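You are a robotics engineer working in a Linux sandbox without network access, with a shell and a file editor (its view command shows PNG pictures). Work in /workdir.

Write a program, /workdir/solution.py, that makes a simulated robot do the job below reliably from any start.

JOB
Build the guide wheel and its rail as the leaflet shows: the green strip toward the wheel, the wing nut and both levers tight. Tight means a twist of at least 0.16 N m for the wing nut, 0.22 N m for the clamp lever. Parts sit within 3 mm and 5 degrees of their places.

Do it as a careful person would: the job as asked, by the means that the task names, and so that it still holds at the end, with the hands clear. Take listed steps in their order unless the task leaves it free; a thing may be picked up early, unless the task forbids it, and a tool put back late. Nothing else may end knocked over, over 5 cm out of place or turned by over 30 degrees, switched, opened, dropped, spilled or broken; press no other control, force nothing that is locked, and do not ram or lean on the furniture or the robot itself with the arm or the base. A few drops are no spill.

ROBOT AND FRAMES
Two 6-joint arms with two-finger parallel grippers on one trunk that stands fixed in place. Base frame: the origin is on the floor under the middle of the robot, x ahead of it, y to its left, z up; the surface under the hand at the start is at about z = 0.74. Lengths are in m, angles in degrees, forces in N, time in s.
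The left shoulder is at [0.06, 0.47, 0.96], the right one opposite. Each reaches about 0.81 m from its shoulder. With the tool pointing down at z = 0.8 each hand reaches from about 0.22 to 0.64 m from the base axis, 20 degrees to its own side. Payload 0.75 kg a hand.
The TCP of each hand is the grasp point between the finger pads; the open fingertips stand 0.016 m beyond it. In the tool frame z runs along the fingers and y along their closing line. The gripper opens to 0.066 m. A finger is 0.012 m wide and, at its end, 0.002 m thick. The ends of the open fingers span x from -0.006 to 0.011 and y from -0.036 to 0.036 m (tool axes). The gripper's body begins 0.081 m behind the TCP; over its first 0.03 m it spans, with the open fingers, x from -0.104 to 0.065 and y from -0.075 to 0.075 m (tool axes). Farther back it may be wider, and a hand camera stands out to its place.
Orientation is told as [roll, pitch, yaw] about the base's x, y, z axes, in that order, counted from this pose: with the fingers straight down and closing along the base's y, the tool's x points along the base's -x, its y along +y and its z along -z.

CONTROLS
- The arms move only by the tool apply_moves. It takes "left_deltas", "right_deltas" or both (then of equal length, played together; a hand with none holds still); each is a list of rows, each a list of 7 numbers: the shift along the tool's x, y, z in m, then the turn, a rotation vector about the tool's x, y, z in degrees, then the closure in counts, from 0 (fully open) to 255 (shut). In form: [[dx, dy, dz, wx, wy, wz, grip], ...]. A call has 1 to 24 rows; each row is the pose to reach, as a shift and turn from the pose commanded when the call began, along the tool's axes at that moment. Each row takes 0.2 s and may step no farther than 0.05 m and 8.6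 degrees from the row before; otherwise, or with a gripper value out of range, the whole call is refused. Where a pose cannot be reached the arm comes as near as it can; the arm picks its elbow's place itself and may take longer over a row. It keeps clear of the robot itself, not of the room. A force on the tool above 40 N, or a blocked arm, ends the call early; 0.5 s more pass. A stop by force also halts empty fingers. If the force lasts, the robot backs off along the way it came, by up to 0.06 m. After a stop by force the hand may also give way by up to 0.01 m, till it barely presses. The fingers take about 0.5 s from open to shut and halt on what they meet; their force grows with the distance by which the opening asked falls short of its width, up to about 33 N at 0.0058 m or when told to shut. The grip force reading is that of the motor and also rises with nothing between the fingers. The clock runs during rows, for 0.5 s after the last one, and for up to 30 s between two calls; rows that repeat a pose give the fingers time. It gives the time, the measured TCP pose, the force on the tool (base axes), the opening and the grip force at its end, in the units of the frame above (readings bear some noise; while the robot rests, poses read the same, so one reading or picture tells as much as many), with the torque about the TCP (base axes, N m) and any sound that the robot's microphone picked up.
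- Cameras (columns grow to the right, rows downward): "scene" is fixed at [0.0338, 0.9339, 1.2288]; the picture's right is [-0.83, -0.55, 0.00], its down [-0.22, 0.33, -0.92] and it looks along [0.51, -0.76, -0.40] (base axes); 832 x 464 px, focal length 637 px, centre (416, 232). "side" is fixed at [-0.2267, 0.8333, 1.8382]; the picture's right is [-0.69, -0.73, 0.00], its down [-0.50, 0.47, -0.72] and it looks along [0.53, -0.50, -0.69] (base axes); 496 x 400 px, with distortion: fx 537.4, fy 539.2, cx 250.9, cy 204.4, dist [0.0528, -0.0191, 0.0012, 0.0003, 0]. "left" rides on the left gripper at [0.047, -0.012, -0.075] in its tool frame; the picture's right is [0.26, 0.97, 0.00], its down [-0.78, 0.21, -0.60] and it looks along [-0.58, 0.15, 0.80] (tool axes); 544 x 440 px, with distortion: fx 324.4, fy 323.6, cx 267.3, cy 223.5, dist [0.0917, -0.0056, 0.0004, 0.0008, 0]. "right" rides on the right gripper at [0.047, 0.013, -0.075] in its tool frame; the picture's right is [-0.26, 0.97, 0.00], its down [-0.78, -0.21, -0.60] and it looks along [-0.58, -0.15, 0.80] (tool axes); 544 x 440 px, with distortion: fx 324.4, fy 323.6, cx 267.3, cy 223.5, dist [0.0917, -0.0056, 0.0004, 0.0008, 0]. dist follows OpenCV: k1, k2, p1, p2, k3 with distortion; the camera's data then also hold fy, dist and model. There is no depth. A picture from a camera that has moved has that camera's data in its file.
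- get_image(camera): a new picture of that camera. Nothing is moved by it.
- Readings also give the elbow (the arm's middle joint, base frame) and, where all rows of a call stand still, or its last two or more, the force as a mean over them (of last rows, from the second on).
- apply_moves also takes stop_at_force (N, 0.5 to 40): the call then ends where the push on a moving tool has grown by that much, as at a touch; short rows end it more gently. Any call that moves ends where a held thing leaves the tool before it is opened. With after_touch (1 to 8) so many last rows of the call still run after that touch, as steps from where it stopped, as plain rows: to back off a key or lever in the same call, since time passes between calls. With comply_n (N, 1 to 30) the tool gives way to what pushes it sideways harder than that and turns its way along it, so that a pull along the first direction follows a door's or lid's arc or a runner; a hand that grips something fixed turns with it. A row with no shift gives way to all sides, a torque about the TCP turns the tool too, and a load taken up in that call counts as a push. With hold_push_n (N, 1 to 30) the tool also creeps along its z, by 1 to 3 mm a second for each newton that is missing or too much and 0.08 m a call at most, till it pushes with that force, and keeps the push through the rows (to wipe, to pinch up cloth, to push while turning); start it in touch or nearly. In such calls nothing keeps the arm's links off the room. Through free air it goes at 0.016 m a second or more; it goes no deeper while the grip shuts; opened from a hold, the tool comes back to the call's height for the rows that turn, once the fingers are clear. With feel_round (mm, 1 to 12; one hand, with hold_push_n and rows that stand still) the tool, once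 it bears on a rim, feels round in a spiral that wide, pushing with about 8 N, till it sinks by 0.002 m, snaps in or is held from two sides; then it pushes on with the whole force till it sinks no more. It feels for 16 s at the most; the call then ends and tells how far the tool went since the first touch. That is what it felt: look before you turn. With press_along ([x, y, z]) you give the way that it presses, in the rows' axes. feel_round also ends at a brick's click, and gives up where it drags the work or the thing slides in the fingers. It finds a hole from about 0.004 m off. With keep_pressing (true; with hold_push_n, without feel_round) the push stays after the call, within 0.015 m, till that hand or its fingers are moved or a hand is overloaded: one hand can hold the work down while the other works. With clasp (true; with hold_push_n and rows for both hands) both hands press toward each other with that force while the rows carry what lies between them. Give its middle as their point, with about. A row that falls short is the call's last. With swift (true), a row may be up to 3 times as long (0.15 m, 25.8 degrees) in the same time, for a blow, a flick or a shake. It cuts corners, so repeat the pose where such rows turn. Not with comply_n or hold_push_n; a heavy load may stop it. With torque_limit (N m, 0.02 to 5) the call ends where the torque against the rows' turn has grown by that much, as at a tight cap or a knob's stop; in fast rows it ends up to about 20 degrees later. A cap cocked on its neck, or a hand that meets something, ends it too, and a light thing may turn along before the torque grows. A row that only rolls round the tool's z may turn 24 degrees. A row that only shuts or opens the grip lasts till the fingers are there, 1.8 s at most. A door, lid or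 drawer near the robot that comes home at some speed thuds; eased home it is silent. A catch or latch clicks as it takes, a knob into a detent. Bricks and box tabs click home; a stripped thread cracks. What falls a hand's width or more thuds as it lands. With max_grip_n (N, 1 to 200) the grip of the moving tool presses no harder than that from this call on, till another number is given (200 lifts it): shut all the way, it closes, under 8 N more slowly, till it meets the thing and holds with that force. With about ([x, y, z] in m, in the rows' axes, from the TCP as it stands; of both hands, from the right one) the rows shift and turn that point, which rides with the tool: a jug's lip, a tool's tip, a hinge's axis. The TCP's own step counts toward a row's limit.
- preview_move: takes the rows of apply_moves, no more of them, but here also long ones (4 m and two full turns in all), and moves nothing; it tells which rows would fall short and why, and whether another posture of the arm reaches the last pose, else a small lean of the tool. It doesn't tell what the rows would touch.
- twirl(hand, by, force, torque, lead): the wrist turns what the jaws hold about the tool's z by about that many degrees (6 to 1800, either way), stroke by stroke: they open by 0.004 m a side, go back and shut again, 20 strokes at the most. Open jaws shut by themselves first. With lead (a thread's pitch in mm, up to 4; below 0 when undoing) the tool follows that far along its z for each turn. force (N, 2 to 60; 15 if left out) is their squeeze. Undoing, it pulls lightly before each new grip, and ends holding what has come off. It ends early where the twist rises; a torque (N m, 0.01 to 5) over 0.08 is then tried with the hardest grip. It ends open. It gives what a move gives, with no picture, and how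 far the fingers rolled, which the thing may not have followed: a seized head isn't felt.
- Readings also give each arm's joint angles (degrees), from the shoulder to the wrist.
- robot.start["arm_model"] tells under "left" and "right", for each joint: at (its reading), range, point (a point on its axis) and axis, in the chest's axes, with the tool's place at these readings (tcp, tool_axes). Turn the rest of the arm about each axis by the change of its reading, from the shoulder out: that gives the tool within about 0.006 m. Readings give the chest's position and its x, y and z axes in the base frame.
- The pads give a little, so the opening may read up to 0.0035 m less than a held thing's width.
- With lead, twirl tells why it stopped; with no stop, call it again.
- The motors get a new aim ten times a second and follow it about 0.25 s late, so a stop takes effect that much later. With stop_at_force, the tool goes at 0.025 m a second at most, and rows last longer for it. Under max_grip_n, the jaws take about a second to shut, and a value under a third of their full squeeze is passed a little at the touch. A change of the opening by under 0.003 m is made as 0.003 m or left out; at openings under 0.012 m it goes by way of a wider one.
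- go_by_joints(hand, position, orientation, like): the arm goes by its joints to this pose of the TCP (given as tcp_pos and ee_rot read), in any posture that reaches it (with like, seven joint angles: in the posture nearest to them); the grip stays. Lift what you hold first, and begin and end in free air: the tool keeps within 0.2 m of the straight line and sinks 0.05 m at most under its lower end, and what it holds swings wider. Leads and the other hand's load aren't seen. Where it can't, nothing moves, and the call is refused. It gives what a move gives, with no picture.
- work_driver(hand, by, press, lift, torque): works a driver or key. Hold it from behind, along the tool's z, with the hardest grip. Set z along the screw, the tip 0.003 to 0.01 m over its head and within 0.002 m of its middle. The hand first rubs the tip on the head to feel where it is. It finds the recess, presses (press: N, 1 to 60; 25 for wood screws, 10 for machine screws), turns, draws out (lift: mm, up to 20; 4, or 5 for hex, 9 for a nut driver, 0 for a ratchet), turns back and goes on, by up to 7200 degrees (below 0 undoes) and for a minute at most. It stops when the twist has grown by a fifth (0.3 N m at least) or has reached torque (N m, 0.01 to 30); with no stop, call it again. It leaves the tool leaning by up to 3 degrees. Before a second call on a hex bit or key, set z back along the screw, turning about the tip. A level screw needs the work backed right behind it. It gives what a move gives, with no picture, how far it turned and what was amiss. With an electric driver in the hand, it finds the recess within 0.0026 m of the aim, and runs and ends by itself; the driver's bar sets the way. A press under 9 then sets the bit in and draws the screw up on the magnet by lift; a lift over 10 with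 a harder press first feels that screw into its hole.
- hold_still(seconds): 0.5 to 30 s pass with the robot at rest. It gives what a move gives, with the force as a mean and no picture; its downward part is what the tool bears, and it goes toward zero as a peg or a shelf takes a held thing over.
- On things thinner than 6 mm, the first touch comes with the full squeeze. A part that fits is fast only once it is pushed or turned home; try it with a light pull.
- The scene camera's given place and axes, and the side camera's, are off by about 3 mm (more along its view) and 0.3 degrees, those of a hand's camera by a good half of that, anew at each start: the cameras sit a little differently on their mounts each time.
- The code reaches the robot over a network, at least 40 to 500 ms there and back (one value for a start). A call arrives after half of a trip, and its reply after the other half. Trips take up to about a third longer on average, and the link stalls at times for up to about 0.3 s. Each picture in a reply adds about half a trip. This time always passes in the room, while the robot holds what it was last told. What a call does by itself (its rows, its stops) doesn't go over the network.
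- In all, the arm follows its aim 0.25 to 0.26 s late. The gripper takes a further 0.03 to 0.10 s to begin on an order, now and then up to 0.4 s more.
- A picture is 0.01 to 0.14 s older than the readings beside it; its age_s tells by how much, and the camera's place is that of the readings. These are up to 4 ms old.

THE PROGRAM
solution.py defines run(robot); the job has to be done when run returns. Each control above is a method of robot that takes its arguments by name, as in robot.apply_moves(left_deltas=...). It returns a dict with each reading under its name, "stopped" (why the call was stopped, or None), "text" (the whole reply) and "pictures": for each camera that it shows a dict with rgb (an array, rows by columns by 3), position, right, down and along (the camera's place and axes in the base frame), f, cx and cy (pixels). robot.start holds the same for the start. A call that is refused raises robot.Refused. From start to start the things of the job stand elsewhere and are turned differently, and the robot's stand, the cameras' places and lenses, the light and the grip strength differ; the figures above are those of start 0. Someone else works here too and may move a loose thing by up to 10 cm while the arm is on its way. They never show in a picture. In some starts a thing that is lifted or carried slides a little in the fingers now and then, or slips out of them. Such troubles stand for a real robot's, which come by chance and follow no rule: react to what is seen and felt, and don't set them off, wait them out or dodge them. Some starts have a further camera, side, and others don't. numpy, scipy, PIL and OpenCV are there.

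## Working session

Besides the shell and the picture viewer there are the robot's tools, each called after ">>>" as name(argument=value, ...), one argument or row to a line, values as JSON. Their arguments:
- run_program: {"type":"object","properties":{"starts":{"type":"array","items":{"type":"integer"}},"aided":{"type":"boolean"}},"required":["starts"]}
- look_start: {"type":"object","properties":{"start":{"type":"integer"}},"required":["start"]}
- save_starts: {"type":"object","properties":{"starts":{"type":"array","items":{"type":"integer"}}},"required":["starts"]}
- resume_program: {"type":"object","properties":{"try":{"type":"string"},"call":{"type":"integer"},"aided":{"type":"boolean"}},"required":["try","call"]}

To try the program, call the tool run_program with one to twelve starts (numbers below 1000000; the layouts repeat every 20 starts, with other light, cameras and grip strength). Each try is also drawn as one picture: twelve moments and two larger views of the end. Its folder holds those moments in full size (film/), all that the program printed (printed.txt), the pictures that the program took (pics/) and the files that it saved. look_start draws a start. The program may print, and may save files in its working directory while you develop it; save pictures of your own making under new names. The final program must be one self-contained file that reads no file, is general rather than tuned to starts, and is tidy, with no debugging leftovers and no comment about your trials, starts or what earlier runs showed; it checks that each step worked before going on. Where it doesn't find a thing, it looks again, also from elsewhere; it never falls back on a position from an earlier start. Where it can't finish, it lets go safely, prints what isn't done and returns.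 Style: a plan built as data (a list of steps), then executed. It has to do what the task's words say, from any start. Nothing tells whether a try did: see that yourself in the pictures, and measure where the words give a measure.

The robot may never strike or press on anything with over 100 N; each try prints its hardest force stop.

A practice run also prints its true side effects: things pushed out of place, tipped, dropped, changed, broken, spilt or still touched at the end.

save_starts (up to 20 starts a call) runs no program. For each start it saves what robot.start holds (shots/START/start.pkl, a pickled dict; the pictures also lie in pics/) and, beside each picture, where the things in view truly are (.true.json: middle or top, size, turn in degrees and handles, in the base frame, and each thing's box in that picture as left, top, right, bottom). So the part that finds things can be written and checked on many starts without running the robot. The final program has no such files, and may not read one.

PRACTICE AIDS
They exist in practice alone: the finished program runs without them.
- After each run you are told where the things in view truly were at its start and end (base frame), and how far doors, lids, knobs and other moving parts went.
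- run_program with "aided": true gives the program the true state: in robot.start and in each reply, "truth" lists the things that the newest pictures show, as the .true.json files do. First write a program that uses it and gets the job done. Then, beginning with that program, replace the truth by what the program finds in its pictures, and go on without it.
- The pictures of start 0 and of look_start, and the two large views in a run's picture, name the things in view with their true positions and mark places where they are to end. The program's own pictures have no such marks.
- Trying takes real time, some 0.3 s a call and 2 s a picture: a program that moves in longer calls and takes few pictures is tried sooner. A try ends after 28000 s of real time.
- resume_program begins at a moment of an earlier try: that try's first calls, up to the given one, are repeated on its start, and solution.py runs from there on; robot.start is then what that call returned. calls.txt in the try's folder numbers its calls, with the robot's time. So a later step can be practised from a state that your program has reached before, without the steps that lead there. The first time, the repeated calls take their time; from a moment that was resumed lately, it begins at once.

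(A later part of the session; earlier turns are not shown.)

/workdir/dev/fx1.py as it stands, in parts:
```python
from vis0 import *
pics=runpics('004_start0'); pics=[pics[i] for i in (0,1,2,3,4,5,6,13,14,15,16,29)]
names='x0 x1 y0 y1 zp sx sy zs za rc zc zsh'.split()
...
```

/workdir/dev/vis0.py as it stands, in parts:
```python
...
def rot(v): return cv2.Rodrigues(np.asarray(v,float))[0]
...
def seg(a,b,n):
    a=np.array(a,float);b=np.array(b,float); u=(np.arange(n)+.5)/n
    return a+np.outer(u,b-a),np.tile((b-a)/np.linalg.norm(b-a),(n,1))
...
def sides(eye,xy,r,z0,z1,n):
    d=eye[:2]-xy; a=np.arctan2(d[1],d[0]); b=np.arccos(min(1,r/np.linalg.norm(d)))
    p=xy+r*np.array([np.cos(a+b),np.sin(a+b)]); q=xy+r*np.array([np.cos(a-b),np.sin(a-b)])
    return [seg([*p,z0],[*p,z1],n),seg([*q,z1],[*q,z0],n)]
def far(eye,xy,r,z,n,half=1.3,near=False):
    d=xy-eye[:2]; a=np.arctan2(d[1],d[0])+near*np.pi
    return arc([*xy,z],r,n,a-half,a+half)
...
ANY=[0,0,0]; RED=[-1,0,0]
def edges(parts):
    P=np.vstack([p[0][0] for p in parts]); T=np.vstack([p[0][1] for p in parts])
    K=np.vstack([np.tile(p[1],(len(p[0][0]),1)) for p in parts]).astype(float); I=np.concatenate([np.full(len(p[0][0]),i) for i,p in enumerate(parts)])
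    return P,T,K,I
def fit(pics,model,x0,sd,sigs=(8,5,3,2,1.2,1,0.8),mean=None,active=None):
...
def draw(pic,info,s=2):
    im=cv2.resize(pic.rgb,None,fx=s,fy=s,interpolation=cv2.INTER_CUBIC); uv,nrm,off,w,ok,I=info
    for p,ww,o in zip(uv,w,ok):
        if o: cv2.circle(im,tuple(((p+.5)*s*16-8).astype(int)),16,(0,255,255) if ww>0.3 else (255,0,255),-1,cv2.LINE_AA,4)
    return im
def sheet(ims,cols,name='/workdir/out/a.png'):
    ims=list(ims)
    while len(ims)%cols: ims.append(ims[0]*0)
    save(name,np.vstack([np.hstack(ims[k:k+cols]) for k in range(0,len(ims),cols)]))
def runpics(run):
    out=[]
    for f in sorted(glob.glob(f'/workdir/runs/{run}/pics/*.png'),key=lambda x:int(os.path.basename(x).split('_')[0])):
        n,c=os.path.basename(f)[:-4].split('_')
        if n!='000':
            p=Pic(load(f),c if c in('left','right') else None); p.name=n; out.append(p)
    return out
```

View /workdir/out/a.png

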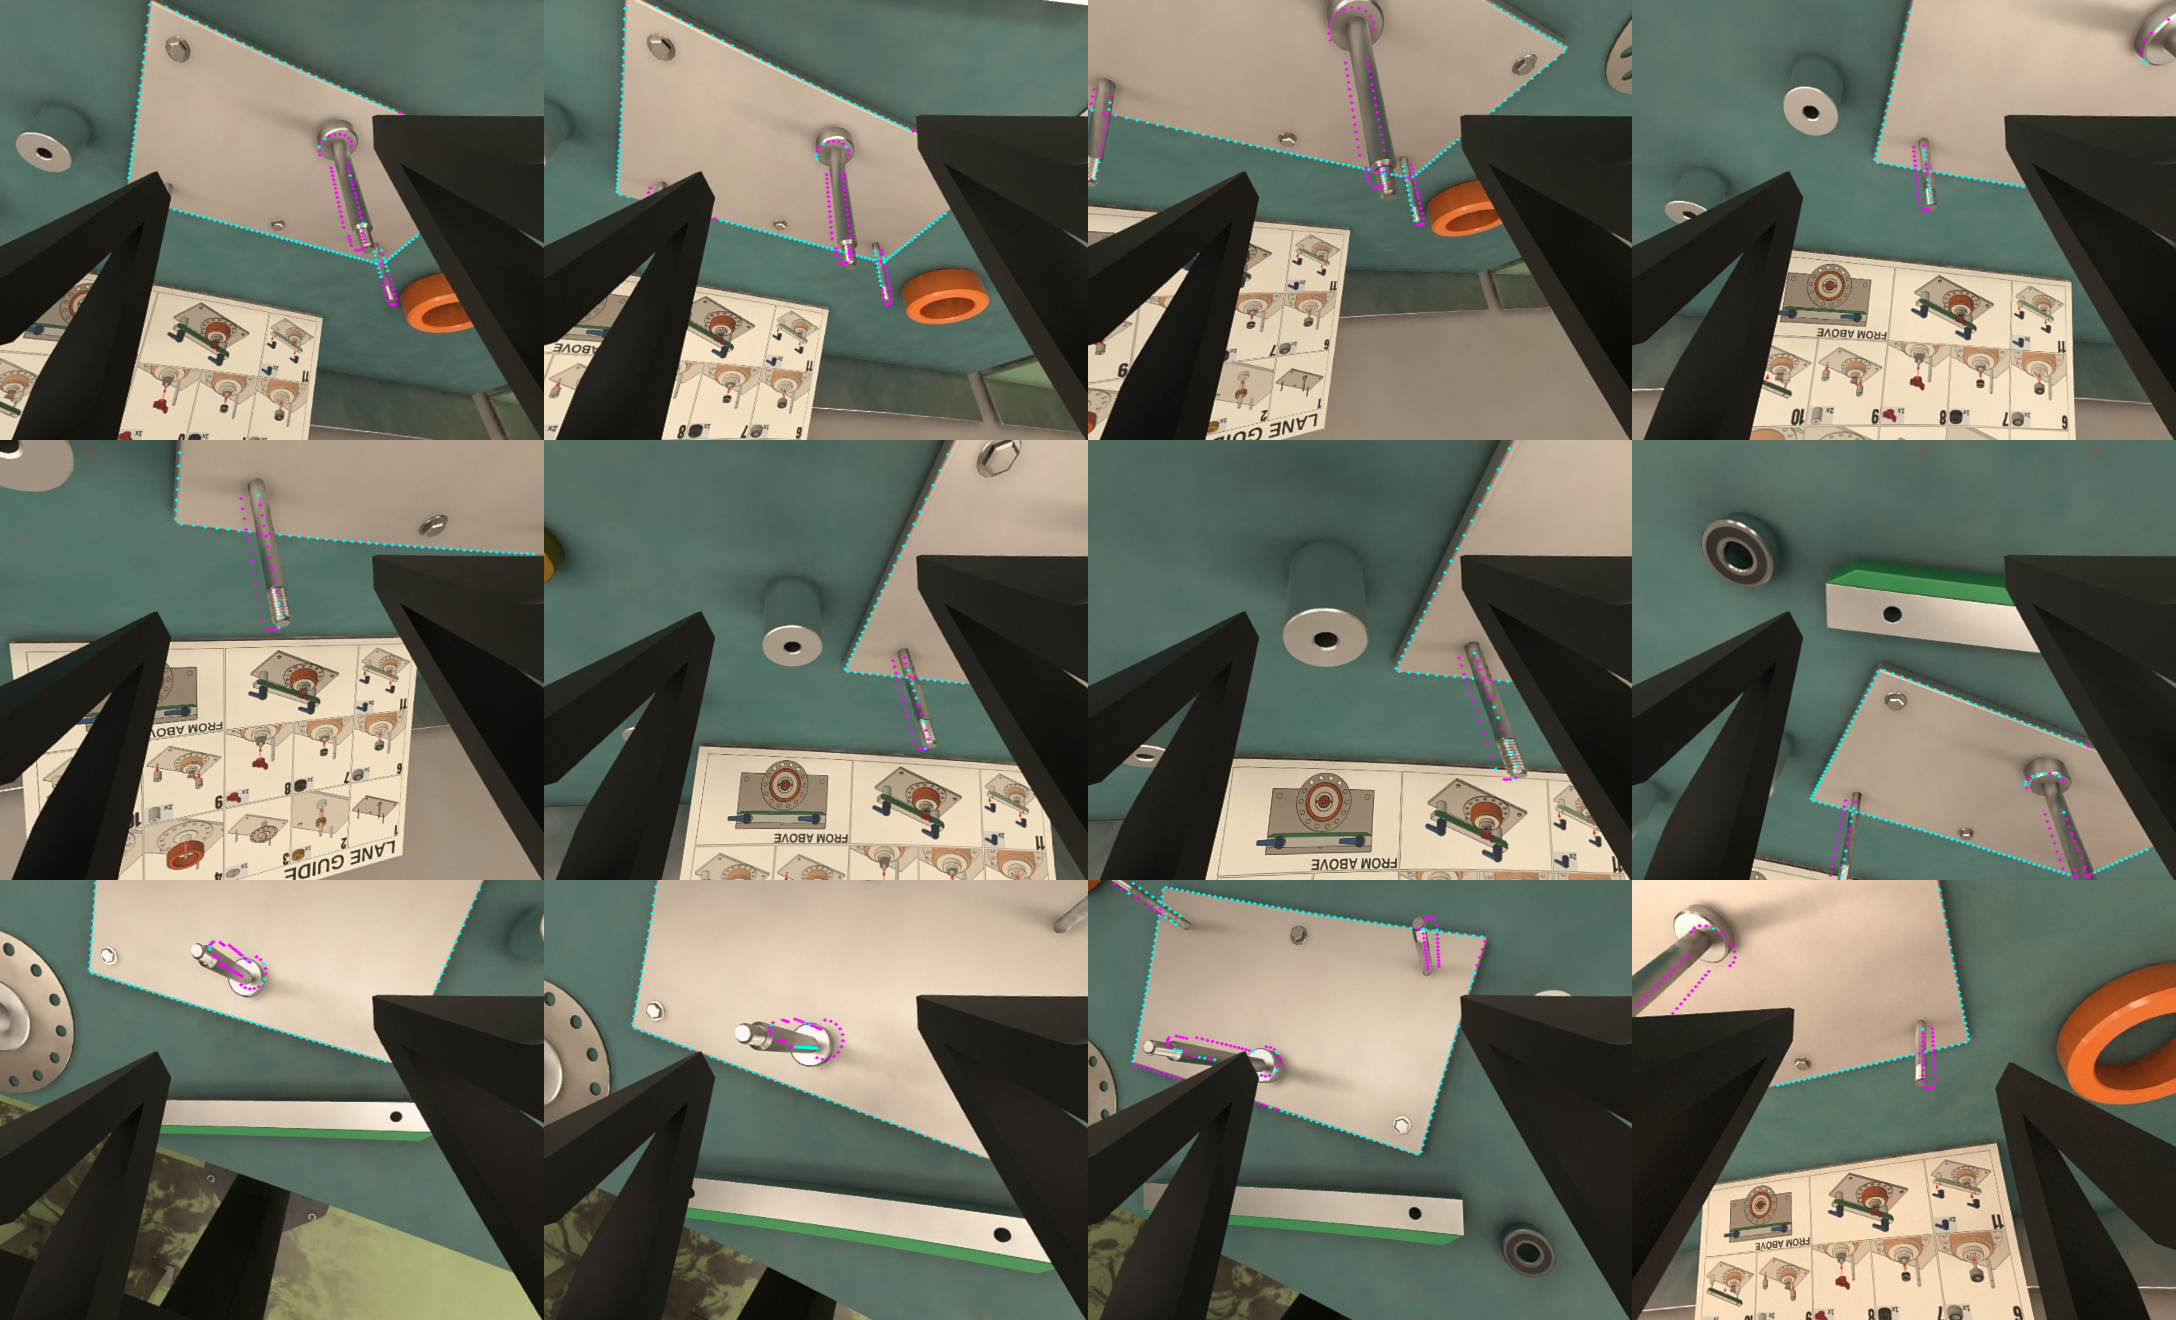

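```bash
cd /workdir; cat > dev/fx2.py <<'EOF'
from vis0 import *
pics=runpics('004_start0'); pics=[pics[i] for i in (0,1,2,3,4,5,6,13,14,15,16,29)]
names='x0 x1 yc w sx syl syr zs za rc zc zsh rs rt'.split()
D0=np.array([-.036,.134,-.002,.15,.106,.12,.12,.080,.122,.014,.02,.106,.006,.004]); zp=0.008
def fixture(D,eye,posts=True):
    x0,x1,yc,w,sx,syl,syr,zs,za,rc,zc,zsh,rs,rt=D; y0,y1=yc-w,yc+w; c=[[x0,y0,zp],[x1,y0,zp],[x1,y1,zp],[x0,y1,zp]]
    E=[(seg(c[i],c[(i+1)%4],n),RED) for i,n in enumerate((30,50,30,50))]
    if posts:
        o=np.zeros(2)
        E+=[(e,ANY) for e in sides(eye,o,rs,zc+.02,zsh,14)+sides(eye,o,rt,zsh+.004,za-.001,5)+[far(eye,o,.0033,za,8,0.9),far(eye,o,rc,zc,20,2.2,True)]]
        for s in (syl,-syr):
            o=np.array([sx,s]); E+=[(e,ANY) for e in sides(eye,o,rt,zp+.005,zs-.001,14)+[far(eye,o,.0033,zs,8,0.9),far(eye,o,rt,zp,5,0.9,True)]]
    return edges(E)
O=np.array([0.54,0.015,0.74])
def campose(pic,x): return rot(x[:3])@pic.R, pic.t+x[3:6]-O
X=[]
for pic in pics:
    def model(x,i):
        R,t=campose(pic,x); return *fixture(D0,t,False),R,t
    X.append(fit([pic],model,np.zeros(6),[.05]*3+[.008]*3,sigs=(16,16,12,8,5,3,2,1))[0])
n=len(D0)
def model(x,i):
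    R,t=campose(pics[i],x[n+6*i:]); return *fixture(x[:n],t),R,t
x0=np.r_[D0,np.ravel(X)]; sd=[.005]*n; sd[3]=1e-5
x,C,info=fit(pics,model,x0,sd+([.05]*3+[.008]*3)*len(pics),sigs=(5,4,4,3,3,2,2,2,1.5,1,1,1),mean=np.r_[D0,np.zeros(6*len(pics))],active=lambda i:list(range(n))+list(range(n+6*i,n+6*i+6)))
print(dict(zip(names,(x[:n]*1e3).round(2).tolist()))); print(np.sqrt(np.diag(C))[:n]*1e3)
for i,p in enumerate(pics): y=x[n+6*i:n+6*i+6]; print(p.name,np.degrees(y[:3]),y[3:]*1e3)
sheet([draw(p,i,1) for p,i in zip(pics,info)],4)
EOF
cd dev; python3 fx2.py
```

```text
{'x0': -34.64, 'x1': 134.33, 'yc': 0.52, 'w': 150.0, 'sx': 104.16, 'syl': 114.86, 'syr': 115.98, 'zs': 77.2, 'za': 122.52, 'rc': 14.16, 'zc': 23.42, 'zsh': 106.0, 'rs': 5.82, 'rt': 2.4}
[0.17 0.26 0.25 0.01 0.21 0.27 0.26 0.23 0.28 0.1  0.33 5.   0.05 0.05]
005 [-0.2  -2.33 -4.49] [  4.35 -13.82   0.22]
007 [ 0.3  -2.23 -4.03] [  3.13 -14.17  -0.33]
009 [ 1.37 -1.08 -3.01] [  0.71 -13.78   0.84]
012 [-1.11 -1.32 -4.03] [  8.47 -12.23   4.49]
014 [ 0.36 -2.55 -3.36] [ 1.43 -6.77 -5.15]
017 [-0.77 -3.14 -3.58] [  0.94 -11.97  -3.02]
019 [-1.04 -3.97 -4.18] [ 2.47 -8.77 -7.75]
037 [-0.86 -3.05 -3.11] [  5.14 -14.68  -2.92]
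041 [-0.6  -1.11 -4.07] [  5.16 -15.54   6.2 ]
043 [-2.07 -2.27 -2.86] [-3.   -6.31 10.91]
046 [ 0.97 -0.44 -2.45] [  1.74 -18.13   1.78]
082 [ 0.89  2.31 -3.65] [  0.7  -10.55   9.9 ]
```

View /workdir/out/a.png

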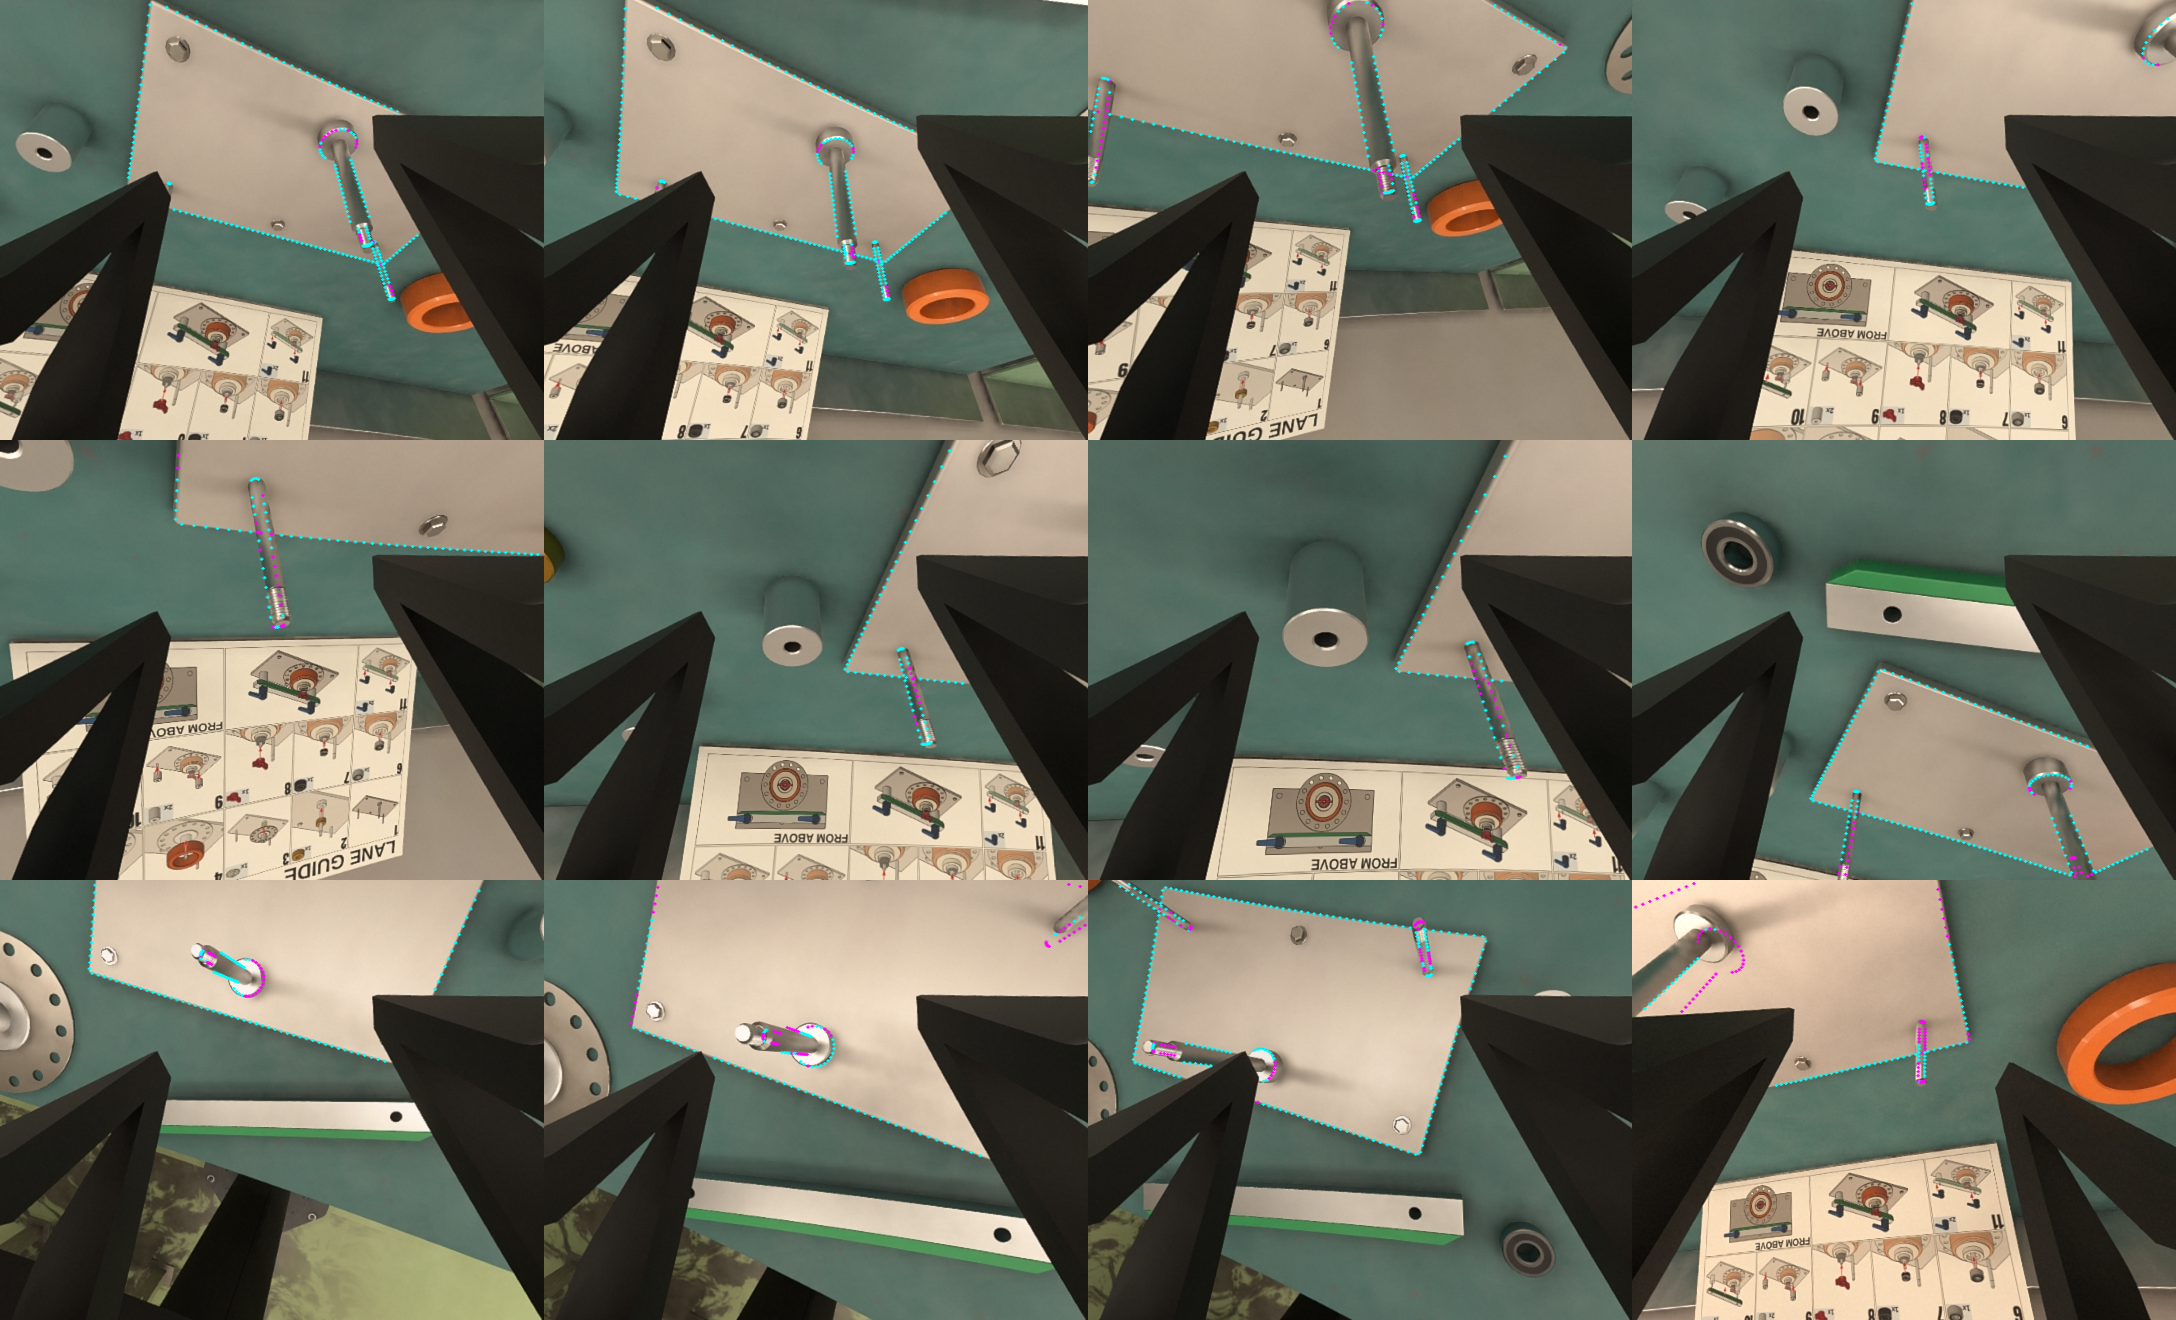

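```bash
cd /workdir; ls; ls dev runs; wc -l dev/*.py; cat dev/kin.py; cat dev/lib1.py
```

```text
dev
out
pics
runs
shots
solution.py
start0
dev:
__pycache__
an1.py
an2.py
cam.py
fx1.py
fx2.py
kin.py
lib0.py
lib1.py
sheet.py
vis0.py

runs:
002_start0
003_start0
004_start0
005_start0
006_start0
007_start0
007_start8
   18 dev/an1.py
   19 dev/an2.py
   27 dev/cam.py
   25 dev/fx1.py
   28 dev/fx2.py
   45 dev/kin.py
   44 dev/lib0.py
   42 dev/lib1.py
   14 dev/sheet.py
   88 dev/vis0.py
  350 total
import numpy as np
from scipy.spatial.transform import Rotation as Rot
R0=np.diag([-1.,1,-1])
def Rof(r): return Rot.from_euler('xyz',r,degrees=True).as_matrix()@R0
def rpy(R): return Rot.from_matrix(R@R0).as_euler('xyz',degrees=True)
SH={'left':np.array([.06,.47,.96]),'right':np.array([.06,-.47,.96])}
UP=np.array([0.05955,0,0.3]); FORE=0.3; HAND=0.1997
TOOL=np.array([[0,0,1.],[0,1,0],[-1,0,0]])
def rx(a): c,s=np.cos(a),np.sin(a); return np.array([[1,0,0],[0,c,-s],[0,s,c]])
def ry(a): c,s=np.cos(a),np.sin(a); return np.array([[c,0,s],[0,1,0],[-s,0,c]])
def rz(a): c,s=np.cos(a),np.sin(a); return np.array([[c,-s,0],[s,c,0],[0,0,1]])
def chain(h,a):
    R1=rz(a[0]); R2=R1@ry(a[1]); R3=R2@ry(a[2]); R4=R3@rx(a[3]); R5=R4@ry(a[4]); R6=R5@rx(a[5])
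    S=SH[h]; E=S+R2@UP; W=E+FORE*R3[:,0]; P=W+HAND*R6[:,0]
    ax=np.array([R1[:,2],R2[:,1],R3[:,1],R4[:,0],R5[:,1],R6[:,0]]); pt=np.array([S,S,E,W,W,W])
    return P,R6@TOOL,ax,pt
def fk(h,a): return chain(h,a)[:2]
def jac(h,a):
    P,R,ax,pt=chain(h,a); return np.vstack([np.cross(ax,P-pt).T,ax.T])
def read_q(h,r):
    q=np.radians(r[h+'_joint angles']); s=-1 if h=='left' else 1
    return np.array([s*q[0],q[1],q[3]-np.pi/2,s*q[4],q[5],s*q[6]])
def ik(h,p,R,a):
    a=a.copy()
    for i in range(30):
        P,Q=fk(h,a); e=np.r_[p-P,Rot.from_matrix(R@Q.T).as_rotvec()]
        if np.abs(e).max()<1e-7: break
        J=jac(h,a); a+=np.linalg.solve(J.T@J+1e-8*np.eye(6),J.T@e)
    return a
def fine_q(h,r):
    a0=read_q(h,r); a=a0.copy(); p=np.array(r[h+'_tcp_pos']); R=Rof(r[h+'_ee_rot']); el=np.array(r[h+'_elbow'])
    for i in range(3):
        P,Q,ax,pt=chain(h,a); J=jac(h,a); Je=np.zeros((3,6)); Je[:,:2]=np.cross(ax[:2],pt[2]-pt[:2]).T
        A=np.vstack([J[:3]/1e-4,J[3:]/8e-4,Je/1e-4,np.eye(6)/6e-4])
        b=np.r_[(p-P)/1e-4,Rot.from_matrix(R@Q.T).as_rotvec()/8e-4,(el-pt[2])/1e-4,(a0-a)/6e-4]
        a=a+np.linalg.lstsq(A,b,rcond=None)[0]
    return a
def grav(h,a):
    "torques about the joints of unit weights at: elbow, wrist, tcp-dir, tool x"
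    P,R,ax,pt=chain(h,a); g=np.array([0,0,-1.])
    out=np.zeros((6,5))
    up=pt[2]-pt[1]
    for k,(v,n) in enumerate(((up,2),(np.cross(ax[1],up),2),(pt[3]-pt[2],3),(P-pt[3],6),(0.2*R[:,0],6))):
        out[:n,k]=ax[:n]@np.cross(v,g)
    return out
import numpy as np, pickle
from kin import *
np.set_printoptions(precision=2,suppress=True,linewidth=200)
def lean_R(h,p,lean,spin=0,az=None):
    d=np.array(p)-SH[h]
    az=np.arctan2(d[1],d[0]) if az is None else np.radians(az)
    return rz(az)@ry(-np.radians(lean))@rz(np.radians(spin))@R0
def reach(h,p,R): return np.linalg.norm(np.array(p)-HAND*R[:,2]-SH[h])
L1=np.linalg.norm(UP); OFF=np.arctan2(UP[0],UP[2])
def aik(h,p,R):
    w=np.array(p)-HAND*R[:,2]-SH[h]; a1=np.arctan2(w[1],w[0]); r=np.hypot(w[0],w[1]); d=np.hypot(r,w[2])
    if d>L1+FORE-2e-4: return None
    el=np.arctan2(w[2],r)+np.arccos((L1**2+d*d-FORE**2)/(2*L1*d))
    a2=np.pi/2-el-OFF
    a3=np.arctan2(L1*np.sin(el)-w[2],r-L1*np.cos(el))-a2
    M=(rz(a1)@ry(a2+a3)).T@R@TOOL.T
    a5=np.arccos(np.clip(M[0,0],-1,1)); a4=np.arctan2(M[1,0],-M[2,0]); a6=np.arctan2(M[0,1],M[0,2])
    return np.array([a1,a2,a3,a4,a5,a6])
class Rig:
    def __init__(s,robot):
        s.r=robot; s.last=robot.start; s.grip={'left':0,'right':0}; s.log=[]; s.cmd={}
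    def call(s,name,**k):
        r=getattr(s.r,name)(**k)
        if 'left_tcp_pos' in r: s.last=r
        s.log.append((name,k,{a:(b if a!='pictures' else {c:{x:y for x,y in p.items() if x!='rgb'} for c,p in b.items()}) for a,b in r.items()},{h:c.copy() for h,c in s.cmd.items()},s.last if name=='get_image' and not s.last['pictures'] else None))
        return r
    def dump(s): pickle.dump(s.log,open('log.pkl','wb'))
    def q(s,h): return fine_q(h,s.last)
    def joints(s,h,a):
        p,R=fk(h,a); s.cmd[h]=a.copy()
        return s.call('go_by_joints',hand=h,position=list(map(float,p)),orientation=list(map(float,rpy(R))))
    def rows(s,h,path,**k):
        p0,Ra=fk(h,s.cmd[h]); rows=[]
        for a in path:
            p,R=fk(h,a); rows.append([*map(float,Ra.T@(p-p0)),*map(float,np.degrees(Rot.from_matrix(Ra.T@R).as_rotvec())),s.grip[h]])
        s.cmd[h]=np.array(path[-1]).copy()
        return s.call('apply_moves',**{h+'_deltas':rows},**k)
    def jline(s,h,a,step=0.03,ang=7,hold=0):
        a0=s.cmd[h].copy(); n=int(np.ceil(max(np.linalg.norm(fk(h,a)[0]-fk(h,a0)[0])*1.15/step,np.degrees(np.abs(a-a0)[[0,3,5]].sum()+abs((a-a0)[[1,2,4]].sum()))/ang,1)))
        path=[a0+(a-a0)*i/n for i in range(1,n+1)]+[a]*hold
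        for i in range(0,len(path),24): r=s.rows(h,path[i:i+24])
        return r
```

```bash
cd /workdir; cat dev/cam.py; cat dev/vis0.py; cat dev/fx2.py; cat solution.py
```

```text
import numpy as np, cv2, pickle, json, glob
def K(p): return np.array([[p['f'],0,p['cx']],[0,p.get('fy',p['f']),p['cy']],[0,0,1.]])
def D(p): return np.array(p.get('dist',np.zeros(5)),float)
def Rc(p):
    M=np.array([p['right'],p['down'],p['along']],float); u,s,v=np.linalg.svd(M); return u@v
def proj(p,X):
    X=np.asarray(X,float).reshape(-1,3)
    c=(X-np.array(p['position']))@Rc(p).T
    return cv2.projectPoints(c,np.zeros(3),np.zeros(3),K(p),D(p))[0].reshape(-1,2)
def rays(p,uv):
    n=cv2.undistortPoints(np.asarray(uv,float).reshape(-1,1,2),K(p),D(p)).reshape(-1,2)
    return np.c_[n,np.ones(len(n))]@Rc(p)
def onz(p,uv,z):
    d=rays(p,uv); o=np.array(p['position']); return o+d*((z-o[2])/d[:,2])[:,None]
def start(i): return pickle.load(open(f'/workdir/shots/{i}/start.pkl','rb'))
def truth(i): return json.load(open(f'/workdir/shots/{i}/pics/000_scene.true.json'))['things']
def top(p,x0,x1,y0,y1,z,res=0.001):
    xs=np.arange(x1,x0,-res); ys=np.arange(y1,y0,-res)
    X,Y=np.meshgrid(xs,ys,indexing='ij')
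    P=np.c_[X.ravel(),Y.ravel(),np.full(X.size,z)]
    uv=proj(p,P).astype(np.float32).reshape(*X.shape,2)
    dep=((P-np.array(p['position']))@np.array(p['along'])).reshape(X.shape)
    uv[dep<0.02]=-10
    return cv2.remap(p['rgb'],uv[...,0],uv[...,1],cv2.INTER_CUBIC)
def load(path):
    p=json.load(open(path[:-4]+'.json')); p['rgb']=cv2.imread(path)[...,::-1].copy(); return p
def save(name,rgb): cv2.imwrite(name,np.ascontiguousarray(rgb[...,::-1]))
import numpy as np, cv2, json, pickle, glob, os
from lib1 import *
from cam import load, save, Rc
def rot(v): return cv2.Rodrigues(np.asarray(v,float))[0]
class Pic:
    def __init__(s,p,hand=None):
        s.rgb=p['rgb']; s.img=cv2.GaussianBlur(p['rgb'].astype(np.float32),(0,0),0.7); s.hand=hand
        s.R=Rc(p).T; s.t=np.array(p['position'],float)
        s.f=np.array([p['f'],p.get('fy',p['f'])]); s.c=np.array([p['cx'],p['cy']]); s.d=np.array(p.get('dist',np.zeros(5)),float)
        s.h,s.w=s.rgb.shape[:2]
        g=cv2.GaussianBlur(s.img.max(2),(0,0),1.5)
        dark=cv2.morphologyEx((g<0.55*np.median(g[:150,150:400]))|(g<48) if False else (g<58).astype(np.uint8),cv2.MORPH_OPEN,np.ones((7,7),np.uint8))
        s.mask=cv2.dilate(dark,np.ones((9,9),np.uint8))>0 if hand else np.zeros(g.shape,bool)
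    def pix(s,C):
        z=np.maximum(C[:,2],1e-3); x=C[:,0]/z; y=C[:,1]/z; r=np.minimum(x*x+y*y,4); k1,k2,p1,p2,k3=s.d
        m=1+r*(k1+r*(k2+r*k3))
        return np.c_[x*m+2*p1*x*y+p2*(r+2*x*x),y*m+p1*(r+2*y*y)+2*p2*x*y]*s.f+s.c
    def proj(s,X,R=None,t=None):
        if R is None: R,t=s.R,s.t
        return s.pix((np.reshape(X,(-1,3))-t)@R)
def seg(a,b,n):
    a=np.array(a,float);b=np.array(b,float); u=(np.arange(n)+.5)/n
    return a+np.outer(u,b-a),np.tile((b-a)/np.linalg.norm(b-a),(n,1))
def arc(c,r,n,a0=0,a1=2*np.pi):
    a=a0+(a1-a0)*(np.arange(n)+.5)/n
    return np.array(c)+r*np.c_[np.cos(a),np.sin(a),0*a],np.c_[-np.sin(a),np.cos(a),0*a]
def sides(eye,xy,r,z0,z1,n):
    d=eye[:2]-xy; a=np.arctan2(d[1],d[0]); b=np.arccos(min(1,r/np.linalg.norm(d)))
    p=xy+r*np.array([np.cos(a+b),np.sin(a+b)]); q=xy+r*np.array([np.cos(a-b),np.sin(a-b)])
    return [seg([*p,z0],[*p,z1],n),seg([*q,z1],[*q,z0],n)]
def far(eye,xy,r,z,n,half=1.3,near=False):
    d=xy-eye[:2]; a=np.arctan2(d[1],d[0])+near*np.pi
    return arc([*xy,z],r,n,a-half,a+half)
def profiles(pic,uv,nrm,L):
    s=np.arange(-L-1,L+1.01,0.5); tg=np.c_[-nrm[:,1],nrm[:,0]]; acc=0
    for k in (-1.5,0,1.5):
        P=(uv[:,None]+s[None,:,None]*nrm[:,None]+k*tg[:,None]).astype(np.float32)
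        acc=acc+cv2.remap(pic.img,P[...,0],P[...,1],cv2.INTER_LINEAR,borderMode=cv2.BORDER_REPLICATE)
    m=cv2.remap(pic.mask.astype(np.uint8),P[...,0],P[...,1],cv2.INTER_NEAREST,borderValue=1)[:,1:-1]>0
    g=(acc[:,2:]-acc[:,:-2])/3; g[m]=0
    return s[1:-1],g
def match(pic,uv,nrm,kind,sig):
    "kind: rows of colour weights along the outward normal; zero row = any edge"
    L=int(np.ceil(3*sig))+1; s,g=profiles(pic,uv,nrm,L)
    sc=np.where(np.abs(kind).sum(1)[:,None]>0,np.einsum('nlc,nc->nl',g,kind),np.linalg.norm(g,axis=2)/1.7)
    pk=(sc[:,1:-1]>=sc[:,:-2])&(sc[:,1:-1]>sc[:,2:])&(sc[:,1:-1]>2.5)
    val=np.where(pk,sc[:,1:-1]*np.exp(-0.5*(s[1:-1]/(1.5*sig))**2),0); i=val.argmax(1)+1; n=np.arange(len(uv))
    a,b,c=sc[n,i-1],sc[n,i],sc[n,i+1]
    off=s[i]+0.25*(a-c)/np.minimum(a-2*b+c,-1e-6)
    return np.where(val.max(1)>0,off,0),np.where(val.max(1)>0,np.minimum(b/10,1),0)
ANY=[0,0,0]; RED=[-1,0,0]
def edges(parts):
    P=np.vstack([p[0][0] for p in parts]); T=np.vstack([p[0][1] for p in parts])
    K=np.vstack([np.tile(p[1],(len(p[0][0]),1)) for p in parts]).astype(float); I=np.concatenate([np.full(len(p[0][0]),i) for i,p in enumerate(parts)])
    return P,T,K,I
def fit(pics,model,x0,sd,sigs=(8,5,3,2,1.2,1,0.8),mean=None,active=None):
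    "model(x,i)->(P,T,K,I,R,t)"
    x=np.array(x0,float); mean=x.copy() if mean is None else mean; sd=np.array(sd,float); n=len(x)
    for sig in sigs:
        H=np.diag(1/sd**2); b=(mean-x)/sd**2; info=[]
        for i,pic in enumerate(pics):
            P,T,K,I,R,t=model(x,i); uv=pic.proj(P,R,t); tg=pic.proj(P+1e-4*T,R,t)-uv; tg/=np.linalg.norm(tg,axis=1)[:,None]+1e-12
            nrm=np.c_[-tg[:,1],tg[:,0]]
            ok=(((P-t)@R)[:,2]>0.02)&(uv[:,0]>2)&(uv[:,0]<pic.w-3)&(uv[:,1]>2)&(uv[:,1]<pic.h-3)
            uv[~ok]=5; ok&=~pic.mask[uv[:,1].astype(int),uv[:,0].astype(int)]
            off,w=match(pic,uv,nrm,K,sig); w=w*ok/(1+(off/sig)**2)**2
            J=np.zeros((len(P),n))
            for k in (range(n) if active is None else active(i)):
                y=x.copy(); y[k]+=1e-5; Pk,_,_,_,Rk,tk=model(y,i); J[:,k]=((pic.proj(Pk,Rk,tk)-uv)*nrm).sum(1)/1e-5*ok
            W=w/max(sig,1)**2; H+=J.T@(J*W[:,None]); b+=J.T@(W*off); info.append((uv,nrm,off,w,ok,I))
        x+=np.linalg.solve(H,b)
    return x,np.linalg.inv(H),info
def draw(pic,info,s=2):
    im=cv2.resize(pic.rgb,None,fx=s,fy=s,interpolation=cv2.INTER_CUBIC); uv,nrm,off,w,ok,I=info
    for p,ww,o in zip(uv,w,ok):
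        if o: cv2.circle(im,tuple(((p+.5)*s*16-8).astype(int)),16,(0,255,255) if ww>0.3 else (255,0,255),-1,cv2.LINE_AA,4)
    return im
def sheet(ims,cols,name='/workdir/out/a.png'):
    ims=list(ims)
    while len(ims)%cols: ims.append(ims[0]*0)
    save(name,np.vstack([np.hstack(ims[k:k+cols]) for k in range(0,len(ims),cols)]))
def runpics(run):
    out=[]
    for f in sorted(glob.glob(f'/workdir/runs/{run}/pics/*.png'),key=lambda x:int(os.path.basename(x).split('_')[0])):
        n,c=os.path.basename(f)[:-4].split('_')
        if n!='000':
            p=Pic(load(f),c if c in('left','right') else None); p.name=n; out.append(p)
    return out
from vis0 import *
pics=runpics('004_start0'); pics=[pics[i] for i in (0,1,2,3,4,5,6,13,14,15,16,29)]
names='x0 x1 yc w sx syl syr zs za rc zc zsh rs rt'.split()
D0=np.array([-.036,.134,-.002,.15,.106,.12,.12,.080,.122,.014,.02,.106,.006,.004]); zp=0.008
def fixture(D,eye,posts=True):
    x0,x1,yc,w,sx,syl,syr,zs,za,rc,zc,zsh,rs,rt=D; y0,y1=yc-w,yc+w; c=[[x0,y0,zp],[x1,y0,zp],[x1,y1,zp],[x0,y1,zp]]
    E=[(seg(c[i],c[(i+1)%4],n),RED) for i,n in enumerate((30,50,30,50))]
    if posts:
        o=np.zeros(2)
        E+=[(e,ANY) for e in sides(eye,o,rs,zc+.02,zsh,14)+sides(eye,o,rt,zsh+.004,za-.001,5)+[far(eye,o,.0033,za,8,0.9),far(eye,o,rc,zc,20,2.2,True)]]
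        for s in (syl,-syr):
            o=np.array([sx,s]); E+=[(e,ANY) for e in sides(eye,o,rt,zp+.005,zs-.001,14)+[far(eye,o,.0033,zs,8,0.9),far(eye,o,rt,zp,5,0.9,True)]]
    return edges(E)
O=np.array([0.54,0.015,0.74])
def campose(pic,x): return rot(x[:3])@pic.R, pic.t+x[3:6]-O
X=[]
for pic in pics:
    def model(x,i):
        R,t=campose(pic,x); return *fixture(D0,t,False),R,t
    X.append(fit([pic],model,np.zeros(6),[.05]*3+[.008]*3,sigs=(16,16,12,8,5,3,2,1))[0])
n=len(D0)
def model(x,i):
    R,t=campose(pics[i],x[n+6*i:]); return *fixture(x[:n],t),R,t
x0=np.r_[D0,np.ravel(X)]; sd=[.005]*n; sd[3]=1e-5
x,C,info=fit(pics,model,x0,sd+([.05]*3+[.008]*3)*len(pics),sigs=(5,4,4,3,3,2,2,2,1.5,1,1,1),mean=np.r_[D0,np.zeros(6*len(pics))],active=lambda i:list(range(n))+list(range(n+6*i,n+6*i+6)))
print(dict(zip(names,(x[:n]*1e3).round(2).tolist()))); print(np.sqrt(np.diag(C))[:n]*1e3)
for i,p in enumerate(pics): y=x[n+6*i:n+6*i+6]; print(p.name,np.degrees(y[:3]),y[3:]*1e3)
sheet([draw(p,i,1) for p,i in zip(pics,info)],4)
import sys; sys.path.insert(0,'/workdir/dev')
from lib1 import *
def run(robot):
    g=Rig(robot); rng=np.random.default_rng(1)
    h='right'
    p=np.array([0.5,-0.2,0.95]); R=lean_R(h,p,20); a=aik(h,p,R); g.joints(h,a)
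    for y in [5,5.3,5.6,5.9,6.2,6.5,6.8,7.1,7.4,8,9,10,11,12,13]:
        g.joints(h,aik(h,p+R[:,1]*y/1e3,R)); P,Q=fk(h,g.q(h))
        print(y,g.last['clock'],'pos',R.T@(P-p)*1e3,'rot',np.degrees(Rot.from_matrix(R.T@Q).as_rotvec()),g.last[h+'_force'],g.last[h+'_torque'])
    g.joints(h,aik(h,[0.3,-0.45,1.0],R0))
    for h in ('right','left'):
        sg=1 if h=='left' else -1
        for i in range(25):
            while 1:
                p=np.array([rng.uniform(.3,.68),sg*rng.uniform(0.0,.55),rng.uniform(.9,1.05)])
                R=lean_R(h,p,rng.uniform(0,50),rng.uniform(-60,60))
                R=rz(rng.uniform(-.5,.5))@R
                if 0.3<reach(h,p,R)<0.592: break
            a=aik(h,p,R)
            try:
                g.joints(h,a)
                for k in range(2):
                    g.joints(h,a+np.radians(rng.uniform(-1.5,1.5,6)))
            except robot.Refused as e: print('refused',p,np.degrees(a),e)
        g.joints(h,aik(h,[0.3,sg*0.45,1.0],R0))
    g.dump()
```

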